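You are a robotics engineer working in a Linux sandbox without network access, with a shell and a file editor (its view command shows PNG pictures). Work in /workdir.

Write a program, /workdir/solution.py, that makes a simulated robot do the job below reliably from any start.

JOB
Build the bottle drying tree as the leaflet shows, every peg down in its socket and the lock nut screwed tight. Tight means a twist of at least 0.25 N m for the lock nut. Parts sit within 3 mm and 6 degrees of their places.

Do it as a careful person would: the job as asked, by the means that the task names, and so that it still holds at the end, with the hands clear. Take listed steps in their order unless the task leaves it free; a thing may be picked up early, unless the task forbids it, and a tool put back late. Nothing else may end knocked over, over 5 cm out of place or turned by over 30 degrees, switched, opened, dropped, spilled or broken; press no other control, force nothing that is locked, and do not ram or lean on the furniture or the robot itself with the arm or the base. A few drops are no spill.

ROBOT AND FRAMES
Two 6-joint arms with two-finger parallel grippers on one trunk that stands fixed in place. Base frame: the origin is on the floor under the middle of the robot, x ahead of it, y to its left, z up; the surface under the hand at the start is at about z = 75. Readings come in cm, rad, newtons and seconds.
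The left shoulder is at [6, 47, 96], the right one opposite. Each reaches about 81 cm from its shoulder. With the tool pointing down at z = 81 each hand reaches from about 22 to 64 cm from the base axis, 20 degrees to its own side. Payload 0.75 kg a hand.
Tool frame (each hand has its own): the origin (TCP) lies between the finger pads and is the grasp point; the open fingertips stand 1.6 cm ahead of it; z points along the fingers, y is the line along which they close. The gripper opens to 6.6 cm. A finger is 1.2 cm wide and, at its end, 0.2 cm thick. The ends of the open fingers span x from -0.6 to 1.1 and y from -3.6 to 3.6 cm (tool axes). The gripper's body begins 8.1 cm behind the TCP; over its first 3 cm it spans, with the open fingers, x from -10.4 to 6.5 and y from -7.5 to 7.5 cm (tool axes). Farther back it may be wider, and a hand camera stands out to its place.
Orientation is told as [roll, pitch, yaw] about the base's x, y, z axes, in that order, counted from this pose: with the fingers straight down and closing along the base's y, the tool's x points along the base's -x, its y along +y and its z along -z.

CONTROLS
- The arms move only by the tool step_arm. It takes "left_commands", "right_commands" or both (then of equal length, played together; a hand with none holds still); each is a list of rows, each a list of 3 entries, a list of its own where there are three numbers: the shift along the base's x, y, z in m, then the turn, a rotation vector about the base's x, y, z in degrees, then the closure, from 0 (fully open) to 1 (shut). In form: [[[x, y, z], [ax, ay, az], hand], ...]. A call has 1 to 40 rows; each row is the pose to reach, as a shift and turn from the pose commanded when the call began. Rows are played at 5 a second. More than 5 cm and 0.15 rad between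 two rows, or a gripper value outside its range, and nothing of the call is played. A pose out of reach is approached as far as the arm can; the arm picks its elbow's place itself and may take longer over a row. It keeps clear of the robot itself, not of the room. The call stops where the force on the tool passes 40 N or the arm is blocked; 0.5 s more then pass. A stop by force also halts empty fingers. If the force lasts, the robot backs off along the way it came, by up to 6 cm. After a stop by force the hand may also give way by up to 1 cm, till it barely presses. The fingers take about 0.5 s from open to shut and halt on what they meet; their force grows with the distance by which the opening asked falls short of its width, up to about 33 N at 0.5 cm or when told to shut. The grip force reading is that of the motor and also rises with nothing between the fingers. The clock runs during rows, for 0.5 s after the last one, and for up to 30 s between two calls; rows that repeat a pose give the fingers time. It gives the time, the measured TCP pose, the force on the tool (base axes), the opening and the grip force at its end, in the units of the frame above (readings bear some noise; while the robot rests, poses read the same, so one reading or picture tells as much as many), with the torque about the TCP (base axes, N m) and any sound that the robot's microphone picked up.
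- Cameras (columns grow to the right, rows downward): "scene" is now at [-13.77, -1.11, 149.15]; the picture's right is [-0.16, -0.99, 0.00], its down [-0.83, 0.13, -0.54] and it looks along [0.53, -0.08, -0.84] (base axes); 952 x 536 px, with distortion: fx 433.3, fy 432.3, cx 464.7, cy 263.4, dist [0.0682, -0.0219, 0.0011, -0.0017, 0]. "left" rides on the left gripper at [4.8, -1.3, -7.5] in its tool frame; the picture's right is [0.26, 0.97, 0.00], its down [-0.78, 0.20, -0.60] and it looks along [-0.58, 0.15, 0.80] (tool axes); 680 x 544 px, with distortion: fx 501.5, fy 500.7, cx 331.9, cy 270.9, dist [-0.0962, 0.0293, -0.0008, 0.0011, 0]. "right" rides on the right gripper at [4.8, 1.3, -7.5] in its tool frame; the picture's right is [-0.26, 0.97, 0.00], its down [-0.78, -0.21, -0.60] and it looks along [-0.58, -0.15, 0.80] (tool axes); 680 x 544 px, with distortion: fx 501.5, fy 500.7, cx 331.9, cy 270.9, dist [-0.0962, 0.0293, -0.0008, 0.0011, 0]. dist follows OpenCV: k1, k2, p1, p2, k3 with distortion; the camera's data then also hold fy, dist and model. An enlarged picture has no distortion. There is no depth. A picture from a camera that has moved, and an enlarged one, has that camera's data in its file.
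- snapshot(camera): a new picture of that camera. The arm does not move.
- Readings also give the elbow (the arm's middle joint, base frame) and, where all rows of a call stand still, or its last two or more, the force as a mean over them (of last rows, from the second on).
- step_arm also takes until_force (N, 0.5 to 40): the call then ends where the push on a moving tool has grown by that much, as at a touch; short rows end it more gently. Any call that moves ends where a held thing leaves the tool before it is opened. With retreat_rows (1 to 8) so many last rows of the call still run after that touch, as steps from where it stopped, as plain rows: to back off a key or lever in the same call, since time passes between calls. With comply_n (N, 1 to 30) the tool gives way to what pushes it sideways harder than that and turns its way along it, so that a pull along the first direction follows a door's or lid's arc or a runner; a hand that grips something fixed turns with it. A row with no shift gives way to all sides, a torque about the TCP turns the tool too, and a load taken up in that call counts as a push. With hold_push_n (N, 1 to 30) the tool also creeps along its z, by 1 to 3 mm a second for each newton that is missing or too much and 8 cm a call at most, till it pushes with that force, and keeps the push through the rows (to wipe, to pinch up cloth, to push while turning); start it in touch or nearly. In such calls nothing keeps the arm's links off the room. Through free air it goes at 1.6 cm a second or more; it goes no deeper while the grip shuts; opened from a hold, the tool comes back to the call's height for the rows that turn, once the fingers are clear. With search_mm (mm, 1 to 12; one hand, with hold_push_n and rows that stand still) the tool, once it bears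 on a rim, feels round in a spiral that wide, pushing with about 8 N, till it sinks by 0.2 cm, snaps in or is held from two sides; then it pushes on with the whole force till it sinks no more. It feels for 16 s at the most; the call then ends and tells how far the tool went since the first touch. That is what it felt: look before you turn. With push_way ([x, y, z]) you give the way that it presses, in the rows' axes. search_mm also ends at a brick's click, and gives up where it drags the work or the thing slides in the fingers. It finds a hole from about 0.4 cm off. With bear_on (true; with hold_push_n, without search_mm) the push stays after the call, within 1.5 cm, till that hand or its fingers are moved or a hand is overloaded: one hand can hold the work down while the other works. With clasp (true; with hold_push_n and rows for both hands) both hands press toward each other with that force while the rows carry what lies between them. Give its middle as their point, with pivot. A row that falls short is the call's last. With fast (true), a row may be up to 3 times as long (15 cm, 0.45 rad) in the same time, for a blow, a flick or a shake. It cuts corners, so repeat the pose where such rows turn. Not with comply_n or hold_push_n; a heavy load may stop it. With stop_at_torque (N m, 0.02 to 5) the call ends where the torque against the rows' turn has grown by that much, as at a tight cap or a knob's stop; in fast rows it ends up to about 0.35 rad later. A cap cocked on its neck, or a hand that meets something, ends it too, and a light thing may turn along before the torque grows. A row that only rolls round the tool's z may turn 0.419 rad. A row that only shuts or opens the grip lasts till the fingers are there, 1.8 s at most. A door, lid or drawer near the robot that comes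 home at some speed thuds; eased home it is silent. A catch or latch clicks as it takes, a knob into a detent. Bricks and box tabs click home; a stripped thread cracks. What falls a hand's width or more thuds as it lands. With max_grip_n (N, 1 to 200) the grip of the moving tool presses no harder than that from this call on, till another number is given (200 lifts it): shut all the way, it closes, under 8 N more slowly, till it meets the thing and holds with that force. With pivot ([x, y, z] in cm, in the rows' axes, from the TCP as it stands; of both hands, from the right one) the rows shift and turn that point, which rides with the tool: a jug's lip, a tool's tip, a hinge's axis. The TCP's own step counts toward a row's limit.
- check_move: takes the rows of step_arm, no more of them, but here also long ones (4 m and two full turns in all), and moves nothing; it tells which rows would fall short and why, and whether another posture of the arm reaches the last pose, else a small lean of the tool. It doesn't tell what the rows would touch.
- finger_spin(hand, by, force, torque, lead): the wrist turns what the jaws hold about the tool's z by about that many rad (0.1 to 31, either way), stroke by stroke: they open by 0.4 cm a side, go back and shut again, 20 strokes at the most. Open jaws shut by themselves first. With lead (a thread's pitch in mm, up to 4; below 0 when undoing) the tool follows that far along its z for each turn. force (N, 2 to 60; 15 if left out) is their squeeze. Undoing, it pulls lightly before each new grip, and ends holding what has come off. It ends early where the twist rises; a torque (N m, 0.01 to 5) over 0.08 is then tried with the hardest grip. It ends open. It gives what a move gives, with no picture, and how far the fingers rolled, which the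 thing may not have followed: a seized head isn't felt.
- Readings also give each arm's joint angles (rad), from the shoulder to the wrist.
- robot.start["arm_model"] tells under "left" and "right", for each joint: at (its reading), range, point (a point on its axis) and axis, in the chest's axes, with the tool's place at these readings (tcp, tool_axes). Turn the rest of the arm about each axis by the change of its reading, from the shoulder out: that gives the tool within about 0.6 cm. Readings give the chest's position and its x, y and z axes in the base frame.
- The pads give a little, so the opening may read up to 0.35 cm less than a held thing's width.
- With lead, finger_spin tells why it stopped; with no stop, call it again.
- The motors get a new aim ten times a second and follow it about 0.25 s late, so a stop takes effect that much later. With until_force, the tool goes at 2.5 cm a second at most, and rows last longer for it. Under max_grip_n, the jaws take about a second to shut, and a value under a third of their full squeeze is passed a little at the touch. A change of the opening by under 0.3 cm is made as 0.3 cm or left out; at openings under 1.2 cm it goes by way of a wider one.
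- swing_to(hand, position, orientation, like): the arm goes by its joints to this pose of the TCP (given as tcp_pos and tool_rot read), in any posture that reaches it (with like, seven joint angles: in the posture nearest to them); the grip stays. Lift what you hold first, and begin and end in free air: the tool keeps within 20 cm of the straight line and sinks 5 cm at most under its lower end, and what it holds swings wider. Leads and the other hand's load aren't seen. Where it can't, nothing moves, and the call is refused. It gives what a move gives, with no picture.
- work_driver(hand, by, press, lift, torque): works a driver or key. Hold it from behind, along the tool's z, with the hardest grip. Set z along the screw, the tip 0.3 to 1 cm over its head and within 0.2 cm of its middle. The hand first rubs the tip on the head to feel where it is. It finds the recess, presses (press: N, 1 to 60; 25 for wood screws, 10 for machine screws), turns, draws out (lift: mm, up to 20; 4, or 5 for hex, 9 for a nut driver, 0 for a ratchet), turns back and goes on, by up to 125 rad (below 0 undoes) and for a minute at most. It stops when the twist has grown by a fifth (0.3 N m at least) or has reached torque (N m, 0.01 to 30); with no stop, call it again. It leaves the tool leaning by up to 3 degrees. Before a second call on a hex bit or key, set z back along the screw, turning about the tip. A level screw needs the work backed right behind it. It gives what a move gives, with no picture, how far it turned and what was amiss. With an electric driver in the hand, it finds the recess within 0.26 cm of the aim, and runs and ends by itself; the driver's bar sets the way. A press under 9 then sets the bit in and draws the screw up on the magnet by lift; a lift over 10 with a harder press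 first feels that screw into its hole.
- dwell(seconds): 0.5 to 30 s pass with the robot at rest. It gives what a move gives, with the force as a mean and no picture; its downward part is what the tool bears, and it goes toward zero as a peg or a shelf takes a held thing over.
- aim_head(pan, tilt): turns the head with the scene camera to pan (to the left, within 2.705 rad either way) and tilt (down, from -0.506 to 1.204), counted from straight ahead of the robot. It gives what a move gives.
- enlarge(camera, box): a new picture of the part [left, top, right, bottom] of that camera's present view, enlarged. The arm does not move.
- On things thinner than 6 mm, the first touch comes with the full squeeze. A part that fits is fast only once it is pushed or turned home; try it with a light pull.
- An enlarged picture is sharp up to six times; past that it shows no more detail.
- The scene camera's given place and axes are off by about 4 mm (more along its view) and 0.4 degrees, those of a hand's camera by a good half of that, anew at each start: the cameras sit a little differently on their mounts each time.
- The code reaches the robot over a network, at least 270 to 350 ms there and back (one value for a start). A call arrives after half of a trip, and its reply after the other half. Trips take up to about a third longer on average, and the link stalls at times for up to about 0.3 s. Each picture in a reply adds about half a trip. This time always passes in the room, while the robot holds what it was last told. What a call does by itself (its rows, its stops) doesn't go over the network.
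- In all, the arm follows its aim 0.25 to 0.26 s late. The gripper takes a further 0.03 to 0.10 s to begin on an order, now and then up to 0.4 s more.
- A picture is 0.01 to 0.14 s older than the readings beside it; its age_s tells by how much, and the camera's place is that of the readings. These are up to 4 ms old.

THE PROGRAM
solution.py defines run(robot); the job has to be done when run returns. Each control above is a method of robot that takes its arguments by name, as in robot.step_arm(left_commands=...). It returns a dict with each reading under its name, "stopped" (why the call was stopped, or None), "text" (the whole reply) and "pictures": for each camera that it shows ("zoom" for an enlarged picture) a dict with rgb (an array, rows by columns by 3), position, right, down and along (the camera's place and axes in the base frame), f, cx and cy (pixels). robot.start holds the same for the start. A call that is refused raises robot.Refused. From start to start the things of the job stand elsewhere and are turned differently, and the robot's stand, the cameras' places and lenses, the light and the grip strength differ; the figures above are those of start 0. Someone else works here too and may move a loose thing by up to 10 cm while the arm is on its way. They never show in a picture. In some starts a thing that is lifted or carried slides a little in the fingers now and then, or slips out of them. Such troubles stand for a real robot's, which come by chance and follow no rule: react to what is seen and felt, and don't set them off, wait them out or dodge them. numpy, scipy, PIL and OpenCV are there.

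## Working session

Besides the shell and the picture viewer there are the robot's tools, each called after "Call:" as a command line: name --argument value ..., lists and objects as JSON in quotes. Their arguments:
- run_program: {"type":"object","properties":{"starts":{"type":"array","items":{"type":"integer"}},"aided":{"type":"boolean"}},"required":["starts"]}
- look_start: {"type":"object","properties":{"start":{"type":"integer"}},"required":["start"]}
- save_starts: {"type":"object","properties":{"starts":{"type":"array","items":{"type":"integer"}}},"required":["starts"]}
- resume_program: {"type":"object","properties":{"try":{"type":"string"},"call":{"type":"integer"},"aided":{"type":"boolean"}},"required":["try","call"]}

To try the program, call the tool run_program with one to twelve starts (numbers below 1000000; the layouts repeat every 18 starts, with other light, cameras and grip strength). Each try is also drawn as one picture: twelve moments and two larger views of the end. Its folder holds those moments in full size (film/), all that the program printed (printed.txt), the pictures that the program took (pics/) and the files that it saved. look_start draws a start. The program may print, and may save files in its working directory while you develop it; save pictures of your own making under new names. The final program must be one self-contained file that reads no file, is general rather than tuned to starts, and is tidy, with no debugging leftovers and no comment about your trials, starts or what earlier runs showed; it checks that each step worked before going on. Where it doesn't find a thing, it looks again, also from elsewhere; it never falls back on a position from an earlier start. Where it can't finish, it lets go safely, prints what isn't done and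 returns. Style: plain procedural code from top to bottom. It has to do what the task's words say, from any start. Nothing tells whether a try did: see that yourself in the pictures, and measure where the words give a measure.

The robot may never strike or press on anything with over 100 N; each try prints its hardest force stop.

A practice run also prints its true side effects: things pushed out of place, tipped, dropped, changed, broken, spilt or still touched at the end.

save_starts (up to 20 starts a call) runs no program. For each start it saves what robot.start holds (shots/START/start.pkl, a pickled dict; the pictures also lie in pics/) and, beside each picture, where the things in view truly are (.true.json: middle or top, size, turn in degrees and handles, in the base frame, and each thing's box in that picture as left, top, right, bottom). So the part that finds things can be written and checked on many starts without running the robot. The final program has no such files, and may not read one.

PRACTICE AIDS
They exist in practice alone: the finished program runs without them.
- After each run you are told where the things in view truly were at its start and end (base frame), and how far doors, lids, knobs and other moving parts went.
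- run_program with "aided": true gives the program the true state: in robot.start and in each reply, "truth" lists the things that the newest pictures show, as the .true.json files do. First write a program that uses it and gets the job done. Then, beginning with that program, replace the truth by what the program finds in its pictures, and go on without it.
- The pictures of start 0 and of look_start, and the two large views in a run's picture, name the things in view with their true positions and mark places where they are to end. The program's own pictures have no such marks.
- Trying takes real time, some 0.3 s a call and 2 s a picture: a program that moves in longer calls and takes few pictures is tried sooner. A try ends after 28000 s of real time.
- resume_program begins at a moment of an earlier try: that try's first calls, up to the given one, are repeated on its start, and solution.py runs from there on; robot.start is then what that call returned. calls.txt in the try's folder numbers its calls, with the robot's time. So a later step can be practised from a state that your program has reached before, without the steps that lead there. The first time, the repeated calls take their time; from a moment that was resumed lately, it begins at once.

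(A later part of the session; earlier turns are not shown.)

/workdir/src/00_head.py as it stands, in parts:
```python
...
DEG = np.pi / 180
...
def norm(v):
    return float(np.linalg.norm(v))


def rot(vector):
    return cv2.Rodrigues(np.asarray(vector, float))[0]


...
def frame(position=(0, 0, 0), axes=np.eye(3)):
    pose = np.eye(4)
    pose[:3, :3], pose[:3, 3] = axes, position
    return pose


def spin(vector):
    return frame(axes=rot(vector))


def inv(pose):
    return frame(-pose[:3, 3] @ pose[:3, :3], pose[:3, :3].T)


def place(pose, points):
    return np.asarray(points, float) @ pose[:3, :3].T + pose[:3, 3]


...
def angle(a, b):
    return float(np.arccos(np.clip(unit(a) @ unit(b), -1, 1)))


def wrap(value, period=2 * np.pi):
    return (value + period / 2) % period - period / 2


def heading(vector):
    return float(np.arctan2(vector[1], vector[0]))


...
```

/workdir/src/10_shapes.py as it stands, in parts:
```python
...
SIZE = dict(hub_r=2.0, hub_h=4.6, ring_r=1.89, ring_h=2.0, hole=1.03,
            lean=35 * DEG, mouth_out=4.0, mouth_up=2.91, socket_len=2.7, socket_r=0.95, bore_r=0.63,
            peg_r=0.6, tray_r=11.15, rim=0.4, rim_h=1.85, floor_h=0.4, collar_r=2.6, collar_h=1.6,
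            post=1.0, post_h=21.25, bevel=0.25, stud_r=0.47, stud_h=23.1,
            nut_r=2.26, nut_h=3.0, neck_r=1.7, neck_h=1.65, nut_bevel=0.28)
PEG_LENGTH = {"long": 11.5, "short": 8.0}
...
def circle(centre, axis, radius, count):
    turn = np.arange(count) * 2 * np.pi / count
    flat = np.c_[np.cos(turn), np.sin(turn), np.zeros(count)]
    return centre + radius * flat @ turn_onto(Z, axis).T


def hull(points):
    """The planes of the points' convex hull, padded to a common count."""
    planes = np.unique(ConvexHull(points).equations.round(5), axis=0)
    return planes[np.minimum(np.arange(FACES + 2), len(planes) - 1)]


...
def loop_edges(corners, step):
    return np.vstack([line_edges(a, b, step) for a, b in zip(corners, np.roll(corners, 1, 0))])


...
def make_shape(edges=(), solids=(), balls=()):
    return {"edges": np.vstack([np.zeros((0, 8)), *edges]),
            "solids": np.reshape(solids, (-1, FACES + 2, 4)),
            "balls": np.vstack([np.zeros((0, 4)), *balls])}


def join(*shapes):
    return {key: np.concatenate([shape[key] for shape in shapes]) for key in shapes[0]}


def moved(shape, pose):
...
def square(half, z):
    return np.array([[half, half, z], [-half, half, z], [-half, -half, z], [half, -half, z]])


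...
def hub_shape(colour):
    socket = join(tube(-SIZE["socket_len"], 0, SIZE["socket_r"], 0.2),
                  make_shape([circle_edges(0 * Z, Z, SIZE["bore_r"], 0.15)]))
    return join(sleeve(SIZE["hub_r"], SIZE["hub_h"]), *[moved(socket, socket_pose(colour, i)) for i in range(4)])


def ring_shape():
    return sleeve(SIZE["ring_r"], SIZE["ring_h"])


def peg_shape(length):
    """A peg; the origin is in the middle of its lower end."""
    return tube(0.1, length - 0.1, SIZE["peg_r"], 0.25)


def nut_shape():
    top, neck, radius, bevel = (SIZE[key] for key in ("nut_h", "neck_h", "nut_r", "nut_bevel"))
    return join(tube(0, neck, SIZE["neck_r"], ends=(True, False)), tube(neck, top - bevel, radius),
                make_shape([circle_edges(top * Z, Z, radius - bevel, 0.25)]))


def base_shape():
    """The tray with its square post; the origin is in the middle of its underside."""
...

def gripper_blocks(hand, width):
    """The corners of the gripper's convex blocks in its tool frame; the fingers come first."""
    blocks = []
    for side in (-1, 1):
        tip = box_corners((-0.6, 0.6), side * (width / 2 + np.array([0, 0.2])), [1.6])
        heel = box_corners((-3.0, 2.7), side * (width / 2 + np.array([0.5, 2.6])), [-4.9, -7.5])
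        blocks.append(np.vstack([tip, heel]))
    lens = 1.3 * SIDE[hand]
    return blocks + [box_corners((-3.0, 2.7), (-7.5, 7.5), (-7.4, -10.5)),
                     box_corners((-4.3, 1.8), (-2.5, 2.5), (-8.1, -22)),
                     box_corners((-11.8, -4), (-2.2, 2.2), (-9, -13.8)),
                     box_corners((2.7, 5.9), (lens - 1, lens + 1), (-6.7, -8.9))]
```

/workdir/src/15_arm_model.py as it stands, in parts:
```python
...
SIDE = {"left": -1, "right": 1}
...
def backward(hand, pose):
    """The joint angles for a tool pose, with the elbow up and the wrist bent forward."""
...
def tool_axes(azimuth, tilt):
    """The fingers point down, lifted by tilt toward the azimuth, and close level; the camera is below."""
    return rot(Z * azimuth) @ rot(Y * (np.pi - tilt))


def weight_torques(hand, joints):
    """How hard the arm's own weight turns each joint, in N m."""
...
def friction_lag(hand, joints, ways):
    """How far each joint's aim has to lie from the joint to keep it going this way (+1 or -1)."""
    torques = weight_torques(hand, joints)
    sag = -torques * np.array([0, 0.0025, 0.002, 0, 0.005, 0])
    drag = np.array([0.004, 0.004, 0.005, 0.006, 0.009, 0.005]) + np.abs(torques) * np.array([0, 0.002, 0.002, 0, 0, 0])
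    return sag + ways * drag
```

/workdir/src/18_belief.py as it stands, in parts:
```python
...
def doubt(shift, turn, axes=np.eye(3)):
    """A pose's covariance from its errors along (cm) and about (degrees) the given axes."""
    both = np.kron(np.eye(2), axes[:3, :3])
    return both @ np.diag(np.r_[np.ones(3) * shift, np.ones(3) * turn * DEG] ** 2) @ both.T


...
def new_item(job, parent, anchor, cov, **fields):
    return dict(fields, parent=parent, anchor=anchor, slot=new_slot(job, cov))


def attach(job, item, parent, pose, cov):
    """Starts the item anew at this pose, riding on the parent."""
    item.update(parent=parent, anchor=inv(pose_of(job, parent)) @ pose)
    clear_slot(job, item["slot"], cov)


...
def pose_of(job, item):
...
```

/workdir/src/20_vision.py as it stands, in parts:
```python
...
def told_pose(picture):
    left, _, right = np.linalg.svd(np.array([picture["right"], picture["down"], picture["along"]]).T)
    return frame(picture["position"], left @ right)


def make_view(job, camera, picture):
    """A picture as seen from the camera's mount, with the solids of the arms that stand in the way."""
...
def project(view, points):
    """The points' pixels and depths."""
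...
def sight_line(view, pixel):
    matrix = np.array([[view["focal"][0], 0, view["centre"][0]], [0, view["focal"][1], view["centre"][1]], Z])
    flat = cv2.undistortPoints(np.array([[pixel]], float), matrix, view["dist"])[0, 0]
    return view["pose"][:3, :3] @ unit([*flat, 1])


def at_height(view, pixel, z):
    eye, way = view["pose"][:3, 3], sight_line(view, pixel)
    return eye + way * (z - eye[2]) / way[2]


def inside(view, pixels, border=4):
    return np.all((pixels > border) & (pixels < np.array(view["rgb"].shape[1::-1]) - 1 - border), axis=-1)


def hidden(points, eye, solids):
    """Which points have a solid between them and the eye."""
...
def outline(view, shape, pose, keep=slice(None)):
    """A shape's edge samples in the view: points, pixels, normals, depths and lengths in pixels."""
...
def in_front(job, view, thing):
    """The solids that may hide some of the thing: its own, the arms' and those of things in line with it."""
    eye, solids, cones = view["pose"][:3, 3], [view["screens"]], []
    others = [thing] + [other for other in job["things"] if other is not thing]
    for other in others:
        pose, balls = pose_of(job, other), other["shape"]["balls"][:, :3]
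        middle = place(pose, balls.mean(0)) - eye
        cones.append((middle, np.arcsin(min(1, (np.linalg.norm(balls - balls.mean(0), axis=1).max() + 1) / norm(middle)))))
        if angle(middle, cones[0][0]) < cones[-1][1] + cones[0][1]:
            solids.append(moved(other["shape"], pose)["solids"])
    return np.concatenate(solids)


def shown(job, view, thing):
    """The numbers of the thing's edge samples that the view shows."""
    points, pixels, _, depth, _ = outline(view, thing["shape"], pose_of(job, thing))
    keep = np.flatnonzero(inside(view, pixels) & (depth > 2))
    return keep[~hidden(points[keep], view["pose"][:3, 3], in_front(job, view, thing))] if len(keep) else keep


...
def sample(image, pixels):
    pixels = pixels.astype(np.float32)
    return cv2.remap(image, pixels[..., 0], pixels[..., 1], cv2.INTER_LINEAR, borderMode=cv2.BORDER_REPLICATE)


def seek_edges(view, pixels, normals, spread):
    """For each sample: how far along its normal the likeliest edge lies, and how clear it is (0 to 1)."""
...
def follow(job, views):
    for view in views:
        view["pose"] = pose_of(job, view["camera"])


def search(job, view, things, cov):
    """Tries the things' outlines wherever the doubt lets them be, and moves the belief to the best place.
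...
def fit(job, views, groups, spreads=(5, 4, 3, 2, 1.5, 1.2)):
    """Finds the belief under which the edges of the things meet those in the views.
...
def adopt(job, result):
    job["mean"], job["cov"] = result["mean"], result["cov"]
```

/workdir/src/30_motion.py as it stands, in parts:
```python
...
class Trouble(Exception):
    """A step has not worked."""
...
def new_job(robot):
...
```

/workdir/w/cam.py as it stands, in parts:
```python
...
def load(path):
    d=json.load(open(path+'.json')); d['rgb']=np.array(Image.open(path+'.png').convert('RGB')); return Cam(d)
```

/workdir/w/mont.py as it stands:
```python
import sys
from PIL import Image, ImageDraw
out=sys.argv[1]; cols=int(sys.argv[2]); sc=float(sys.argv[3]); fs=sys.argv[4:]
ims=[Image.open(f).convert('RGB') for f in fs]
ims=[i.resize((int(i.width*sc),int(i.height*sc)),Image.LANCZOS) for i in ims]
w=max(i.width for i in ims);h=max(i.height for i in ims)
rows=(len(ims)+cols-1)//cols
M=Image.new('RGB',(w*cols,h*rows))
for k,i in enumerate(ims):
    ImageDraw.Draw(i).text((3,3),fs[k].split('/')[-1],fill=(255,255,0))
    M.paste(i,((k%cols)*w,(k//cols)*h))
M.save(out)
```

```bash
cd /workdir; cat > w/an5.py <<'E'
exec(open('w/dev.py').read())
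D=[]
for s in range(12):
    L=pickle.load(open(f'runs/007_start{s}/log.pkl','rb'))
    for i,(h,tag,aim,read,ways,q) in enumerate(L):
        prev=L[i-1] if i and L[i-1][0]==h else None
        if prev is None: continue
        D.append((s,h,tag,aim-read,ways,weight_torques(h,read),read-prev[3],aim-prev[2],prev[4],prev[2]-prev[3]))
for j in range(6):
    print('joint',j)
    for tag in ('far','line','fix'):
        S=[d for d in D if d[2]==tag and d[6][j]*d[4][j]>(0.003 if tag=='fix' else 0.008)]
        A=np.array([[1,d[5][j],d[4][j],d[4][j]*abs(d[5][j])] for d in S]); y=np.array([d[3][j] for d in S])*1000
        c=np.linalg.lstsq(A,y,rcond=1e-6)[0]; r=y-A@c
        g=np.array([d[0]*2+(d[1]=='left') for d in S]); rr=r.copy()
        for k in set(g):
            m=g==k; B=A[m][:,[0,2]]; rr[m]-=B@np.linalg.lstsq(B,r[m],rcond=None)[0]
        print('  ',tag,len(S),'c',c,'rms',r.std().round(2),'within arm',rr.std().round(2))
    S=[d for d in D if d[2]=='dwell']; print('   dwell move',np.mean([d[6][j]*d[4][j] for d in S])*1000,np.mean([d[6][j] for d in S])*1000,np.std([d[6][j] for d in S])*1000)
for j in (0,1,2,4):
  print('j',j)
  for d in [d for d in D if d[0]==3 and d[1]=='left'][:18]: print('  ',d[2],'daim %6.1f dread %6.1f lag %6.1f tq %.1f'%(d[7][j]*1000,d[6][j]*1000,d[3][j]*1000,d[5][j]))
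E
python3 w/an5.py; ls runs/007_start8/pics; python3 w/mont.py w/a.png 2 0.8 runs/007_start8/pics/00[4-7]*.png
```

```text
joint 0
   far 140 c [-0.04  0.    2.49  0.  ] rms 3.44 within arm 2.8
   line 110 c [-0.33  0.    2.37  0.  ] rms 2.71 within arm 2.17
   fix 208 c [0.06 0.   1.88 0.  ] rms 3.37 within arm 2.69
   dwell move 0.2573503899375005 -0.046669362778183704 1.018475030284909
joint 1
   far 143 c [-1.47 -3.09  8.86  1.47] rms 2.95 within arm 2.27
   line 166 c [ 3.36 -0.79  3.36 -0.79] rms 2.63 within arm 2.39
   fix 141 c [-3.56 -2.66  6.8   1.82] rms 3.13 within arm 2.3
   dwell move 0.5451014064203249 0.5451014064203249 0.7949154187276553
joint 2
   far 144 c [-3.32 -0.92  6.55  0.39] rms 3.49 within arm 2.85
   line 146 c [-1.64 -1.26  8.02 -0.17] rms 2.98 within arm 2.6
   fix 245 c [ 1.21 -2.01 10.2  -0.79] rms 3.42 within arm 2.9
   dwell move 1.4889106129944998 0.7589986691899616 1.734108874412306
joint 3
   far 143 c [ 0.4  -3.59  2.09  9.97] rms 4.33 within arm 3.47
   line 89 c [  0.39 -12.4    2.03  -7.47] rms 7.88 within arm 6.15
   fix 314 c [ 0.24 -5.81  0.85  1.33] rms 4.65 within arm 4.27
   dwell move 0.09052664159378156 -0.35063193219354966 3.8928726408455936
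joint 4
   far 143 c [  1.72 -10.68   3.56  -0.41] rms 4.04 within arm 3.37
   line 168 c [-1.85  0.35  1.85  4.73] rms 3.83 within arm 3.56
   fix 257 c [ 0.33 -5.34  2.57 -0.66] rms 3.36 within arm 3.01
   dwell move 0.605002663500578 -0.605002663500578 1.823173850375558
joint 5
   far 143 c [-0.12  0.    4.74  0.  ] rms 6.26 within arm 5.17
   line 88 c [-0.39  0.    0.48  0.  ] rms 9.06 within arm 6.67
   fix 323 c [-0.08  0.    1.41 -0.  ] rms 5.9 within arm 5.39
   dwell move 0.1161904775907568 0.4482010470300098 4.178506273834164
j 0
   fix daim    4.8 dread   11.0 lag    4.6 tq 0.0
   fix daim  -12.8 dread   -9.9 lag    1.7 tq 0.0
   fix daim    9.8 dread   10.9 lag    0.7 tq 0.0
   line daim   -3.5 dread   -1.3 lag   -1.5 tq 0.0
   dwell daim    0.0 dread   -0.7 lag   -0.8 tq 0.0
   far daim  -11.4 dread   -6.1 lag   -6.1 tq 0.0
   fix daim   -3.5 dread   -2.0 lag   -7.6 tq 0.0
   fix daim   -2.1 dread   -4.1 lag   -5.7 tq 0.0
   fix daim    0.0 dread   -0.3 lag   -5.4 tq 0.0
   line daim   23.1 dread   13.3 lag    4.4 tq 0.0
   dwell daim    0.0 dread    1.1 lag    3.3 tq 0.0
   far daim -605.5 dread -607.5 lag    5.3 tq 0.0
   fix daim    9.7 dread    8.2 lag    6.9 tq 0.0
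   fix daim    2.2 dread    5.3 lag    3.8 tq 0.0
   fix daim   -4.9 dread   -2.5 lag    1.4 tq 0.0
   line daim   22.8 dread   14.9 lag    9.3 tq 0.0
   dwell daim    0.0 dread    0.0 lag    9.2 tq 0.0
   far daim  570.9 dread  576.9 lag    3.2 tq 0.0
j 1
   fix daim  -28.5 dread    0.5 lag  -40.9 tq 5.2
   fix daim   -7.0 dread   -5.4 lag  -42.5 tq 5.2
   fix daim   -5.9 dread   -9.8 lag  -38.5 tq 5.2
   line daim  123.9 dread   93.5 lag   -8.1 tq 5.5
   dwell daim    0.0 dread    0.4 lag   -8.6 tq 5.5
   far daim -354.0 dread -340.7 lag  -21.9 tq 3.9
   fix daim   27.1 dread   -0.6 lag    5.7 tq 3.9
   fix daim    7.0 dread   11.4 lag    1.3 tq 4.0
   fix daim    0.0 dread    1.2 lag    0.1 tq 4.0
   line daim   22.7 dread   22.5 lag    0.2 tq 4.1
   dwell daim    0.0 dread    0.6 lag   -0.4 tq 4.1
   far daim -525.3 dread -514.7 lag  -11.0 tq 1.3
   fix daim   16.8 dread    3.3 lag    2.4 tq 1.4
   fix daim    0.0 dread   -0.2 lag    2.7 tq 1.4
   fix daim    0.0 dread    0.6 lag    2.0 tq 1.4
   line daim   57.9 dread   56.9 lag    3.0 tq 1.6
   dwell daim    0.0 dread    0.2 lag    2.9 tq 1.6
   far daim  330.1 dread  325.6 lag    7.4 tq 3.6
j 2
   fix daim    7.0 dread   12.2 lag   15.6 tq 3.7
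   fix daim    2.5 dread    6.9 lag   11.1 tq 3.7
   fix daim  -34.5 dread  -18.7 lag   -4.7 tq 3.8
   line daim    0.0 dread   -3.2 lag   -1.4 tq 3.6
   dwell daim    0.0 dread   -0.6 lag   -0.8 tq 3.6
   far daim -304.7 dread -290.4 lag  -15.1 tq 4.0
   fix daim    0.0 dread   -1.5 lag  -13.7 tq 4.0
   fix daim    0.0 dread   -1.0 lag  -12.7 tq 4.0
   fix daim   26.1 dread   10.1 lag    3.3 tq 4.0
   line daim   68.6 dread   70.7 lag    1.2 tq 4.0
   dwell daim    0.0 dread    0.7 lag    0.4 tq 4.0
   far daim  472.7 dread  475.3 lag   -2.2 tq 4.2
   fix daim  -18.1 dread   -9.4 lag  -10.9 tq 4.2
   fix daim   14.8 dread   -0.2 lag    4.1 tq 4.2
   fix daim    3.4 dread    6.0 lag    1.5 tq 4.2
   line daim   58.9 dread   57.7 lag    2.7 tq 4.1
   dwell daim    0.0 dread    2.9 lag   -0.2 tq 4.1
   far daim -268.9 dread -251.1 lag  -18.1 tq 4.3
j 4
   fix daim   -3.2 dread   -2.9 lag  -16.0 tq 0.4
   fix daim   -1.2 dread   -5.8 lag  -11.4 tq 0.4
   fix daim   22.3 dread   14.3 lag   -3.3 tq 0.4
   line daim  -92.7 dread  -85.6 lag  -10.4 tq 0.4
   dwell daim    0.0 dread   -0.8 lag   -9.6 tq 0.4
   far daim  943.9 dread  931.8 lag    2.5 tq 0.2
   fix daim    1.0 dread    2.5 lag    1.0 tq 0.2
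   fix daim    0.0 dread    0.6 lag    0.4 tq 0.2
   fix daim  -11.9 dread   -7.5 lag   -4.0 tq 0.2
   line daim  -93.8 dread  -92.1 lag   -5.6 tq 0.2
   dwell daim    0.0 dread    0.1 lag   -5.8 tq 0.2
   far daim -186.8 dread -187.5 lag   -5.1 tq 0.4
   fix daim    7.0 dread    4.8 lag   -2.9 tq 0.4
   fix daim   -5.9 dread   -0.5 lag   -8.3 tq 0.4
   fix daim   -1.9 dread   -4.1 lag   -6.1 tq 0.4
   line daim -117.9 dread -113.9 lag  -10.1 tq 0.4
   dwell daim    0.0 dread   -3.1 lag   -7.0 tq 0.4
   far daim -283.8 dread -285.1 lag   -5.7 tq 0.4
000_left.json
000_left.png
000_right.json
000_right.png
000_scene.json
000_scene.png
005_scene.json
005_scene.png
006_zoom.json
006_zoom.png
007_zoom.json
007_zoom.png
008_zoom.json
008_zoom.png
```

```bash
cd /workdir; python3 - <<'E'
def sub(f,a,b):
    s=open(f).read(); assert a in s,(f,a); open(f,'w').write(s.replace(a,b))
sub('src/15_arm_model.py','''    sag = -torques * np.array([0, 0.0025, 0.002, 0, 0.005, 0])
    drag = np.array([0.004, 0.004, 0.005, 0.006, 0.009, 0.005]) + np.abs(torques) * np.array([0, 0.002, 0.002, 0, 0, 0])
    return sag + ways * drag''','''    sag = -torques * [0, 3.4, 1.7, 5, 6, 0]
    drag = np.array([2.3, 7.8, 7.8, 1.8, 2.6, 2.0]) + np.abs(torques) * [0, 1.6, 0, 0, 0, 0]
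    return (sag + ways * drag) / 1000''')
E
cat > w/sub.py <<'E'
def sub(f,a,b,n=1):
    f='/workdir/'+f; s=open(f).read(); assert a in s,(f,a); assert n==0 or s.count(a)==n,(f,a,s.count(a)); open(f,'w').write(s.replace(a,b))
E
python3 w/mont.py w/a.png 2 0.85 runs/007_start8/pics/00[5-8]*.png
```

```text
(no output)
```

View /workdir/w/a.png

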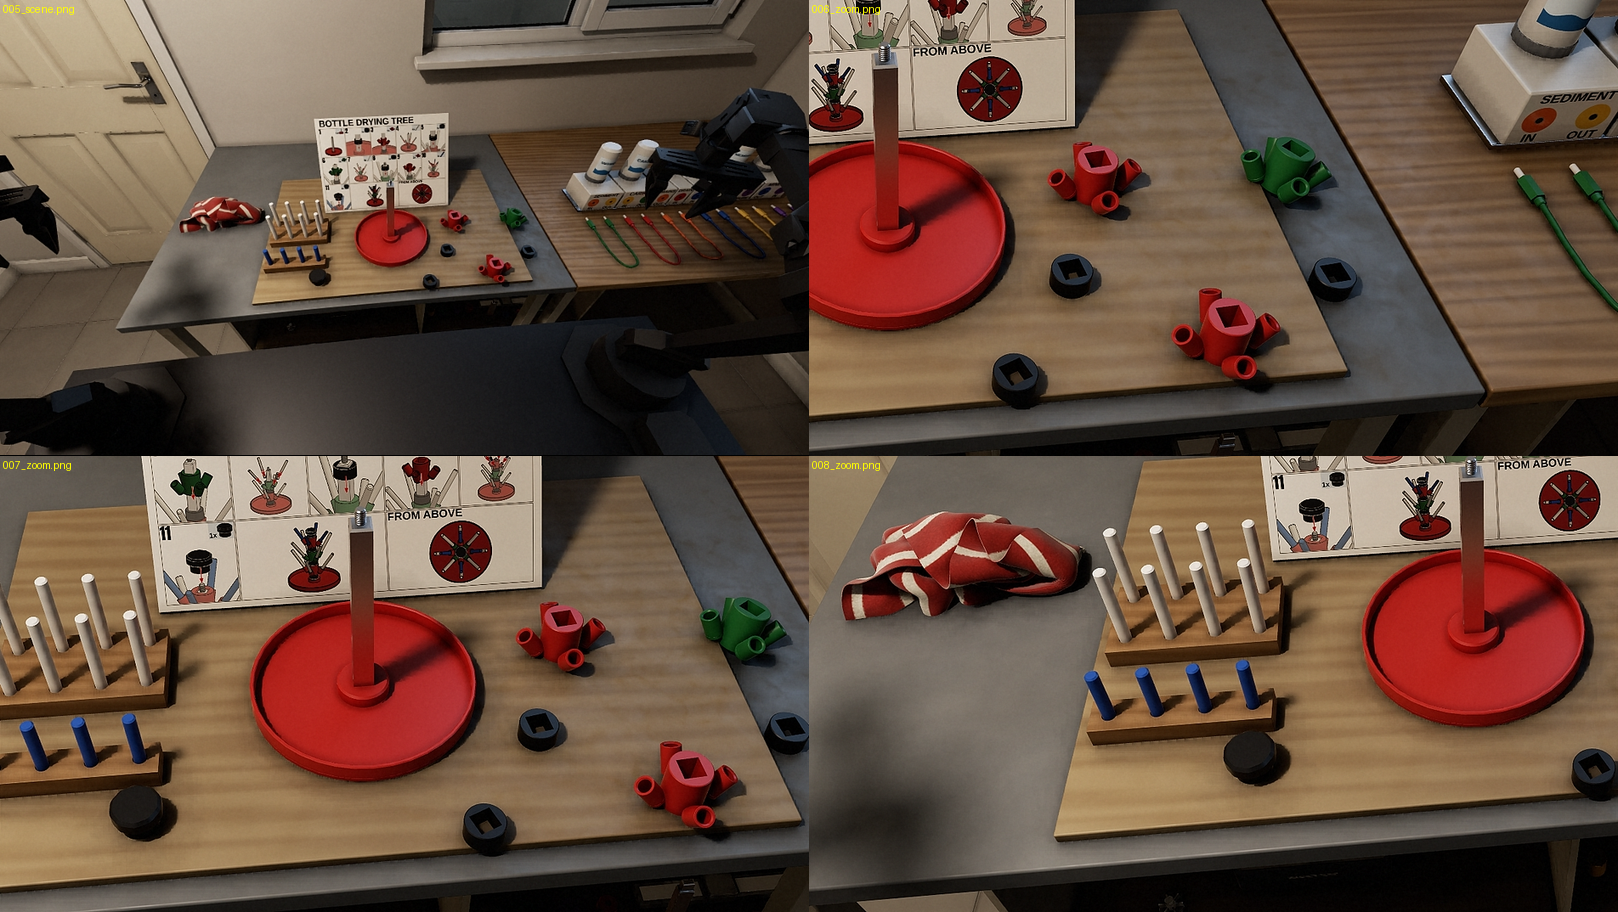

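```bash
cd /workdir; cat >> w/dev.py <<'E'
E
cat > w/dev.py <<'E'
import glob,json,pickle,sys,time,os
from PIL import Image
for _f in sorted(glob.glob('/workdir/src/[0-9]*.py')): exec(compile(open(_f).read(),_f,'exec'))
np.set_printoptions(precision=2,suppress=True,linewidth=200)
def loadpic(path):
    path=path[:-4] if path.endswith('.png') else path
    d=json.load(open(path+'.json')); d['rgb']=np.array(Image.open(path+'.png').convert('RGB')); return d
class Fake:
    def __init__(s,n): s.start=pickle.load(open(f'/workdir/shots/{n%18}/start.pkl','rb'))
def survey_job(run,n):
    job=new_job(Fake(n)); fs=sorted(glob.glob(f'/workdir/runs/{run}_start{n}/pics/*.png'))[3:]
    for h,arm in job['arms'].items(): arm['read']=backward(h,frame([28,-58*SIDE[h],108],tool_axes(-0.4*SIDE[h],0)))
    P=[loadpic(f) for f in fs[:4]]; cam=job['cameras']['scene']; cam['anchor']=told_pose(P[0])
    V=[make_view(job,cam,p) for p in P]; job['overview']=V[0]
    return job,V
def truth(n): return json.load(open(f'/workdir/shots/{n%18}/pics/000_scene.true.json'))['things']
def overlay(job,view,things,sc=1,crop=False):
    follow(job,[view])
    im=cv2.resize(view['rgb'],None,fx=sc,fy=sc,interpolation=cv2.INTER_CUBIC); allp=[]
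    for t in things:
        k=shown(job,view,t)
        if len(k)==0: continue
        P,uv,n,d,l=outline(view,t['shape'],pose_of(job,t),k); gap,cl=seek_edges(view,uv,n,1.2); allp.append(uv)
        for (u,v),g,c in zip(uv,gap,cl):
            cv2.circle(im,(int((u+.5)*sc*16-8),int((v+.5)*sc*16-8)),18,(0,255,0) if abs(g)<1.8 and c>.25 else (0,200,255),-1,cv2.LINE_AA,4)
    if crop and allp:
        a=np.vstack(allp)*sc; lo=np.maximum(a.min(0)-25,0).astype(int); hi=(a.max(0)+25).astype(int); im=im[lo[1]:hi[1],lo[0]:hi[0]]
    return im
def sheet(ims,path,cols=3,cell=None):
    if cell:
        ims=[cv2.resize(i,None,fx=min(cell/i.shape[1],cell/i.shape[0]),fy=min(cell/i.shape[1],cell/i.shape[0]),interpolation=cv2.INTER_AREA) for i in ims]
    w=max(i.shape[1] for i in ims);h=max(i.shape[0] for i in ims)
    M=np.zeros((h*((len(ims)+cols-1)//cols),w*cols,3),np.uint8)
    for k,i in enumerate(ims): M[k//cols*h:k//cols*h+i.shape[0],k%cols*w:k%cols*w+i.shape[1]]=i
    Image.fromarray(M).save(path)
POST={0:(47,-10.4),2:(57,-5.4),6:(57,-5.4),3:(47,-15.4),16:(47,-15.4),8:(52,-5.4),11:(52,-5.4),17:(52,-5.4),9:(47,-.4),12:(52,-.4)}
def post(n): return np.array([*POST.get(n%18,(47,-5.4)),76.2])
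E
cat > w/t.py <<'E'
exec(open('w/dev.py').read())
job,V=survey_job('007',8); s=0.85
def g(v,u,vv,z,ox,oy): return at_height(V[v],((u-ox)/s,(vv-oy)/s),z)-post(8)
print('board',g(1,1176,11,76.2,809,0),g(1,1348,372,76.2,809,0),g(3,1056,835,76.2,809,456),g(3,1143,461,76.2,809,456))
print('long rack',g(3,1107,650,78.1,809,456),g(3,1283,638,78.1,809,456),g(3,1283,577,78.1,809,456),'foot',g(3,1111,665,76.2,809,456))
print('short rack',g(3,1087,731,78.1,809,456),g(3,1274,715,78.1,809,456),g(3,1274,691,78.1,809,456),'foot',g(3,1092,745,76.2,809,456))
print('leaflet',g(2,161,611,76.2,0,456),g(2,542,587,76.2,0,456))
print('table',g(1,1480,395,75,809,0),g(3,830,893,75,809,456))
print('platform', g(0,640,318,88,0,0)+post(8), g(0,75,372,88,0,0)+post(8))
E
python3 w/t.py; python3 w/mont.py w/a.png 4 0.42 runs/007_start{0,1,2,3,4,5,6,7,8,9,10,11}/pics/007_zoom.png
```

```text
board [ 33.64 -38.66   0.  ] [-18.4  -38.61   0.  ] [-17.91  37.23   0.  ] [34.2  37.34  0.  ]
long rack [ 1.44 35.66  1.9 ] [ 1.31 18.42  1.9 ] [10.03 18.82  1.9 ] foot [ 1.11 35.73  0.  ]
short rack [-8.4 35.8  1.9] [-8.26 18.81  1.9 ] [-5.4  18.96  1.9 ] foot [-8.61 35.86  0.  ]
leaflet [14.94 20.26  0.  ] [ 14.61 -22.06   0.  ]
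table [-21.04 -49.62  -1.2 ] [-20.86  55.46  -1.2 ]
platform [ 15.42 -55.37  88.  ] [16.01 55.38 88.  ]
```

View /workdir/w/a.png

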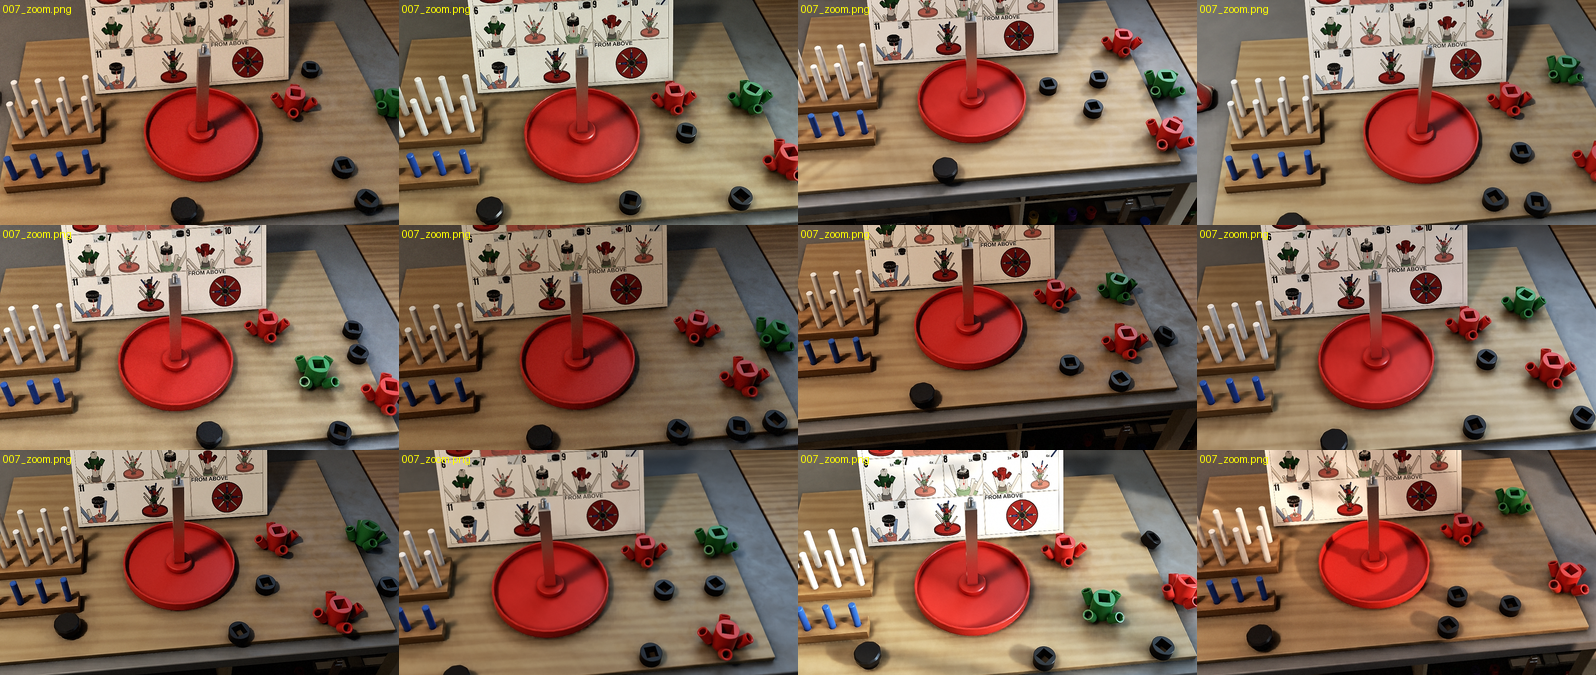

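```bash
cd /workdir; python3 - <<'E'
import sys; sys.path.insert(0,'w')
from sub import sub
sub('src/10_shapes.py','''def gripper_blocks(''','''def slab(half_x, half_y, low, high, step):
    """A box about the z axis, with balls along its upper edges."""
    loops = [square(1.0, z) * [half_x, half_y, 1] for z in (low, high)]
    ball = min((high - low) / 2, 0.6)
    rim = loop_edges(square(1.0, high - ball) * [half_x - ball, half_y - ball, 1], 1.2)[:, :3]
    return make_shape([loop_edges(loops[1], step)], [hull(np.vstack(loops))], [np.c_[rim, np.full(len(rim), ball)]])


def rack_holes(kind):
    return [np.array([x, y, 0]) for x in ((-2.75, 2.75) if kind == "long" else (0,)) for y in (-6.6, -2.2, 2.2, 6.6)]


def rack_shape(kind):
    return slab(4.35 if kind == "long" else 1.55, 8.5, 0, SIZE["rack_h"], 0.5)


def leaflet_shape():
    """The sheet, leaning back; the origin is in the middle of its foot."""
    grid = np.array([[x, y, -0.8, 0.8] for x in np.linspace(-14.5, 14.5, 15) for y in np.linspace(-20.5, 20.5, 21)])
    sheet = join(slab(14.85, 21, -0.3, 0, 1.2), make_shape(balls=[grid]))
    return moved(sheet, spin(-Y * 61 * DEG) @ frame([14.85, 0, 0]))


def gripper_blocks(''')
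sub('src/10_shapes.py','neck_h=1.65, nut_bevel=0.28)','neck_h=1.65, nut_bevel=0.28,\n            rack_h=1.9, board_x=26.0, board_y=38.0, board_h=1.2)')
sub('src/20_vision.py','''        pose, balls = pose_of(job, other), other["shape"]["balls"][:, :3]
        middle = place(pose, balls.mean(0)) - eye
        cones.append((middle, np.arcsin(min(1, (np.linalg.norm(balls - balls.mean(0), axis=1).max() + 1) / norm(middle)))))
''','''        pose, points = pose_of(job, other), other["shape"]["edges"][:, :3]
        middle, size = place(pose, points.mean(0)) - eye, np.linalg.norm(points - points.mean(0), axis=1).max() + 1
        cones.append((middle, np.arcsin(min(1, size / norm(middle)))))
''')
E
cat > src/25_finding.py <<'E'


# ---------------------------------------------------------------- finding the things

BOARD_TOP = 76.2
SHAPES = {"base": base_shape(), "ring": ring_shape(), "red": hub_shape("red"), "green": hub_shape("green"),
          "nut": nut_shape(), "long": peg_shape(PEG_LENGTH["long"]), "short": peg_shape(PEG_LENGTH["short"]),
          "long rack": rack_shape("long"), "short rack": rack_shape("short"), "leaflet": leaflet_shape(),
          "board": slab(SIZE["board_x"], SIZE["board_y"], -SIZE["board_h"], 0, 1.5)}
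COLOUR = {"base": "red", "ring": "black", "red": "red", "green": "green", "nut": "black", "long": "white", "short": "blue"}
RADIUS = {"base": 9.0, "ring": 1.9, "red": 3.2, "green": 3.2, "nut": 2.3, "long": 6.0, "short": 4.0}
MIDDLE = {"base": 1.0, "ring": 1.0, "red": 2.3, "green": 2.3, "nut": 1.8, "long": 6.5, "short": 5.0}


def new_thing(job, kind):
    return new_item(job, None, np.eye(4), doubt(1, 1), kind=kind, shape=SHAPES[kind], placed=False)


def drop(job, thing):
    job["things"] = [other for other in job["things"] if other is not thing]


def colour_mask(view, colour):
    if colour not in view:
        red, green, blue = np.moveaxis(view["soft"] + 6, 2, 0)
        small = cv2.medianBlur(cv2.resize(view["rgb"], None, fx=0.125, fy=0.125, interpolation=cv2.INTER_AREA), 21)
        around = cv2.resize(small, red.shape[::-1]).astype(np.float32) + 6
        view[colour] = np.float32({
            "red": red - green - 2 * np.abs(green - blue) > 0.25 * red,
            "green": green > 1.2 * np.maximum(red, blue),
            "blue": blue > 1.25 * np.maximum(red, green),
            "white": (blue > 1.15 * around[..., 2]) & (blue > 0.55 * red),
            "black": (red < 0.55 * around[..., 0]) & (red < 1.6 * blue) & (np.maximum(green, blue) < 1.6 * red)}[colour])
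    return view[colour]


def colour_share(job, view, thing):
    """The share of the thing's body that has its colour in the view."""
    points = place(pose_of(job, thing), thing["shape"]["balls"][:, :3])
    pixels = project(view, points)[0]
    others = [moved(other["shape"], pose_of(job, other))["solids"] for other in job["things"] if other is not thing]
    seen = inside(view, pixels) & ~hidden(points, view["pose"][:3, 3], np.concatenate([view["screens"], *others]))
    return float(sample(colour_mask(view, COLOUR[thing["kind"]]), pixels[seen, None]).mean()) if seen.any() else 0.0


def blobs(job, view, kind, least=0.3):
    """Where on the board there is a patch of about the kind's colour and size that no known thing explains."""
    size = np.array(view["rgb"].shape[1::-1])
    height = BOARD_TOP + MIDDLE[kind]
    reach = RADIUS[kind] * view["focal"][0] / project(view, at_height(view, size / 2, height))[1][0]
    mask = cv2.resize(colour_mask(view, COLOUR[kind]), None, fx=0.25, fy=0.25, interpolation=cv2.INTER_AREA)
    level = cv2.GaussianBlur(mask, (0, 0), reach / 7) - 0.8 * cv2.GaussianBlur(mask, (0, 0), reach / 2.5)
    tops = (level == cv2.dilate(level, np.ones((5, 5)))) & (level > least)
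    found = []
    for v, u in sorted(np.argwhere(tops), key=lambda at: -level[tuple(at)]):
        pixel = np.array([u, v]) * 4 + 1.5
        point = at_height(view, pixel, height)
        if sight_line(view, pixel)[2] < 0 and 18 < point[0] < 85 and abs(point[1]) < 70:
            found.append(point * [1, 1, 0] + BOARD_TOP * Z)
    return found


def board_margin(job, points):
    """How far points lie within the board's outline."""
    local = np.abs(place(inv(pose_of(job, job["board"])), points))
    return np.minimum(SIZE["board_x"] - local[..., 0], SIZE["board_y"] - local[..., 1])


def rests(job, kind, point):
    """The ways in which a part may stand about a point: poses with their doubts."""
    board = pose_of(job, job["board"])
    local = place(inv(board), point) * [1, 1, 0]
    yaws = [0.0] if kind == "nut" else np.arange(0, 90, 15) * DEG
    turn, margin = (0.5, 0.5, 1 if kind == "nut" else 6), board_margin(job, point)
    ways = [(frame(local, rot(Z * yaw)), doubt([0.7, 0.7, 0.03], turn)) for yaw in yaws if margin > -1.5]
    if margin < 2:
        out = np.sign(local) * (X if SIZE["board_x"] - abs(local[0]) < SIZE["board_y"] - abs(local[1]) else Y)
        ways += [(frame(local - sink * Z, rot(np.cross(Z, out) * tilt * DEG) @ rot(Z * yaw)), doubt([0.8, 0.8, 0.4], 6))
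                 for sink, tilt in ((1.2, 0), (0.8, 13), (0.5, 25)) for yaw in yaws]
    return [(board @ pose, cov) for pose, cov in ways]


def best_of(job, view, thing, parent, ways, company=()):
    """The best of some poses for a thing, fitted to the view: its score, the pose to begin from and its doubt."""
    tried = []
    for pose, cov in ways:
        attach(job, thing, parent, pose, cov)
        mean = job["mean"].copy()
        follow(job, [view])
        tried.append((search(job, view, [thing, *company], job["cov"])[0], len(tried), pose_of(job, thing), cov))
        job["mean"] = mean
    fitted = []
    for _, _, pose, cov in sorted(tried, reverse=True)[:3]:
        attach(job, thing, parent, pose, cov)
        result, mean = fit(job, [view], [[thing, *company]]), job["mean"]
        job["mean"] = result["mean"]
        judged = company or [thing]
        colour = np.mean([colour_share(job, view, one) for one in judged]) if judged[0]["kind"] in COLOUR else 1
        score = np.mean([one["match"] for one in judged]) * min(1, 0.3 + colour) - 0.003 * result["surprise"]
        fitted.append((score * (thing["seen"] > 100), len(fitted), pose_of(job, thing), cov))
        job["mean"] = mean
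    score, _, pose, cov = max(fitted)
    return score, pose, cov


def fix(job, views, thing, parent, pose, cov, company=()):
    attach(job, thing, parent, pose, cov)
    job["things"] += [thing, *company]
    adopt(job, fit(job, views, [[thing, *company]]))


def view_of(views, point):
    """The view that has the point farthest within its borders."""
    def room(view):
        pixel = project(view, point)[0][0]
        return min(*pixel, *(np.array(view["rgb"].shape[1::-1]) - pixel))
    return max(views, key=room)


def spots(job, views, kind, least=0.3):
    found = []
    for view in views:
        found += [point for point in blobs(job, view, kind, least) if view_of(views, point) is view]
    return found


def find_base(job, views):
    base = job["base"] = new_thing(job, "base")
    board = job["board"] = new_item(job, None, frame(BOARD_TOP * Z), doubt([0.01, 0.01, 0.3], 0.05),
                                    kind="board", shape=SHAPES["board"])
    finds = [best_of(job, view_of(views, point), base, board,
                     [(frame(point, rot(Z * yaw * DEG)), doubt([1.5, 1.5, 0.02], [0.1, 0.1, 10])) for yaw in (-30, 0, 30)])
             for point in spots(job, views, "base")]
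    score, pose, cov = max(finds, key=lambda find: find[0], default=(0, None, None))
    if score < 0.4:
        raise Trouble("the base is not found")
    ways = [(frame([*pose[:2, 3], BOARD_TOP], rot(Z * yaw * DEG)) @ frame([7.5, 0, 0]), doubt([3, 3, 0.3], [0.05, 0.05, 2]))
            for yaw in (-10, -5, 0, 5, 10)]
    fix(job, views, board, None, *best_of(job, job["overview"], board, None, ways)[1:])
    fix(job, views, base, board, frame([*pose[:2, 3], pose_of(job, board)[2, 3]], pose[:3, :3]), cov)
    leaflet = new_thing(job, "leaflet")
    ways = [(pose_of(job, board) @ frame([6.4, 0, 0], rot(Z * yaw * DEG)), doubt([2, 3, 0.1], [0.1, 2, 3])) for yaw in (-8, 0, 8)]
    fix(job, views, leaflet, board, *best_of(job, job["overview"], leaflet, board, ways)[1:])


def find_rack(job, views, kind):
    rack, board = new_thing(job, kind + " rack"), pose_of(job, job["board"])
    pegs = [new_item(job, rack, frame(hole), doubt([0.03, 0.03, 0.03], [0.4, 0.4, 0.01]), kind=kind, shape=SHAPES[kind], placed=False)
            for hole in rack_holes(kind)]
    job["things"] += [rack]
    finds = [best_of(job, view_of(views, point), rack, job["board"],
                     [(frame([*point[:2], board[2, 3]], rot(Z * yaw * DEG)), doubt([2.5, 3, 0.02], [0.1, 0.1, 4]))
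                      for yaw in range(-90, 90, 15)], pegs)
             for point in spots(job, views, kind, 0.04) if board_margin(job, point) > -3 and not taken(job, point, 0, rack)]
    drop(job, rack)
    score, pose, cov = max(finds, key=lambda find: find[0], default=(0, None, None))
    if score < 0.35:
        raise Trouble(f"the {kind} pegs are not found")
    fix(job, views, rack, job["board"], pose, cov, pegs)
    return score


def taken(job, point, room, but=None):
    """Whether a point of the board lies under, or behind, a known thing."""
    for thing in job["things"]:
        if thing is but or thing["kind"] == "board":
            continue
        pose = pose_of(job, thing)
        if thing["kind"] == "leaflet":
            if hidden((point + 2 * Z)[None], job["overview"]["pose"][:3, 3], moved(thing["shape"], pose)["solids"])[0]:
                return True
        elif norm(point[:2] - pose[:2, 3]) < room + {"base": 10, "red": 2.5, "green": 2.5}.get(thing["kind"], 1):
            return True
    return False


def find_parts(job, views, parts):
    """Looks for the loose parts among the patches of their colours; gives those that were not found."""
    finds = []
    for part in {part["kind"]: part for part in parts}.values():
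        for point in spots(job, views, part["kind"], 0.15):
            if board_margin(job, point) > -14 and not taken(job, point, 1):
                finds.append((*best_of(job, view_of(views, point), part, job["board"], rests(job, part["kind"], point)), part["kind"]))
    missing = list(parts)
    for score, pose, cov, kind in sorted(finds, key=lambda find: -find[0]):
        part = next((part for part in missing if part["kind"] == kind), None)
        print(kind,round(score,2),pose[:3,3], part is not None and not taken(job, pose[:3, 3], 1.5)) if VERBOSE else 0
        if part is not None and score > 0.4 and not taken(job, pose[:3, 3], 1.5):
            fix(job, views, part, job["board"], pose, cov)
            missing = [other for other in missing if other is not part]
    return missing
VERBOSE=0
E
cat > w/det.py <<'E'
exec(open('w/dev.py').read())
VERBOSE=len(sys.argv)==2
ims=[]
for n in map(int,sys.argv[1:]):
    t0=time.time(); job,V=survey_job('007',n); views=V[1:]
    find_base(job,views); t1=time.time(); s=[find_rack(job,views,k) for k in ('long','short')]; t2=time.time()
    miss=find_parts(job,views,[new_thing(job,k) for k in ('ring','ring','ring','red','red','green','nut')])
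    print(n,'time %.0f %.0f %.0f'%(t1-t0,t2-t1,time.time()-t2),'missing',[m['kind'] for m in miss],'racks',np.array(s),'base',pose_of(job,job['base'])[:3,3]-post(n),'%.1f %.2f'%(heading(pose_of(job,job['base'])[:3,0])/DEG,job['base']['match']))
    T=truth(n); o=[]
    for t in job['things']:
        P=pose_of(job,t); k=t['kind']
        if k in('ring','red','green'):
            c=place(P,MIDDLE[k]*Z); b=min(T,key=lambda b:norm(b['centre']-c))
            o.append('%s %.2f e%.1f y%.0f t%.0f/%d'%(k,t['match'],norm(c-b['centre']),wrap(heading(P[:3,0])/DEG-b['yaw'],90),angle(P[:3,2],Z)/DEG,b['tilt']))
        elif k not in('long','short','base'): o.append('%s %.2f %s'%(k,t['match'],np.round((P[:3,3]-pose_of(job,job['base'])[:3,3])[:2],1)))
    print('   ',' | '.join(o))
    ims+=[overlay(job,v,job['things']) for v in V]
sheet(ims[:4],'w/a.png',2)
E
python3 w/det.py 8
```

```text
ring 0.99 [ 46.14 -21.87  76.31] True
ring 0.96 [ 43.89 -45.91  75.42] True
red 0.92 [ 37.56 -33.31  76.31] True
green 0.9 [ 57.16 -45.73  75.59] True
red 0.9 [ 57.4  -26.56  76.31] True
nut 0.89 [39.94 15.66 76.31] True
ring 0.88 [ 35.68 -14.79  76.31] True
nut 0.6 [ 42.96 -45.28  75.35] False
nut 0.44 [ 45.13 -21.81  76.31] False
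nut 0.42 [ 34.83 -14.91  76.31] False
nut 0.39 [ 24.85 -35.03  75.52] False
nut 0.35 [28.34 34.49 75.27] False
red 0.34 [67.31 47.24 74.82] False
ring 0.33 [40.67 16.19 76.31] False
ring 0.31 [ 54.19 -46.25  76.11] False
ring 0.3 [ 25.25 -43.66  75.45] False
ring 0.3 [ 27.5  -13.95  75.03] False
nut 0.3 [64.14 44.87 75.32] False
ring 0.29 [29.39 33.78 76.02] False
nut 0.28 [ 26.81 -14.22  75.  ] False
nut 0.27 [ 53.22 -44.85  76.03] False
ring 0.26 [65.29 44.91 75.34] False
ring 0.25 [ 54.29 -45.89  75.69] False
ring 0.25 [ 24.02 -56.55  75.52] False
ring 0.25 [ 27.13 -45.98  75.58] False
ring 0.23 [66.06 35.24 75.58] False
ring 0.22 [ 57.41 -30.78  76.31] False
nut 0.22 [65.36 35.47 75.54] False
nut 0.21 [ 27.94 -24.19  75.13] False
nut 0.21 [ 23.11 -55.73  75.43] False
ring 0.21 [ 53.65 -27.37  76.31] False
ring 0.2 [ 27.99 -27.67  75.27] False
ring 0.19 [29.14 27.7  76.41] False
ring 0.19 [ 33.84 -35.21  75.31] False
nut 0.18 [28.44 44.21 75.32] False
nut 0.18 [ 26.18 -44.99  76.11] False
ring 0.18 [28.32 -8.05 75.09] False
nut 0.16 [28.1  -7.58 75.12] False
nut 0.15 [28.09 28.46 75.46] False
nut 0.15 [27.1  18.04 74.95] False
ring 0.14 [ 77.36 -31.09  76.3 ] False
ring 0.14 [29.46 39.19 74.69] False
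nut 0.13 [ 52.6  -27.07  76.31] False
ring 0.13 [29.34 20.98 75.99] False
ring 0.12 [ 27.77 -36.03  76.97] False
nut 0.12 [ 56.72 -30.88  76.31] False
ring 0.11 [ 39.24 -34.63  76.32] False
nut 0.1 [ 77.46 -31.31  76.31] False
red 0.1 [ 26.26 -23.59  75.17] False
ring 0.08 [28.41  2.48 75.08] False
ring 0.08 [28.85 18.36 75.83] False
nut 0.08 [28.76  1.89 76.06] False
ring 0.06 [ 50.76 -14.53  76.31] False
ring 0.05 [28.81 42.67 74.85] False
8 time 2 23 14 missing [] racks [0.96 0.96] base [ 1.66 -0.3   0.11] -1.0 0.81
    board 0.77 [3.5 0.1] | leaflet 0.90 [13.6 -0. ] | long rack 0.80 [ 4.5 28.1] | short rack 0.67 [-7.9 28.1] | ring 0.99 e1.0 y-0 t0/0 | ring 0.98 e0.7 y-1 t1/0 | red 0.92 e0.8 y-1 t0/0 | green 0.89 e1.1 y-1 t13/14 | red 0.90 e1.1 y-0 t0/0 | nut 0.87 [-13.7  21.4] | ring 0.89 e0.9 y-1 t0/0
```

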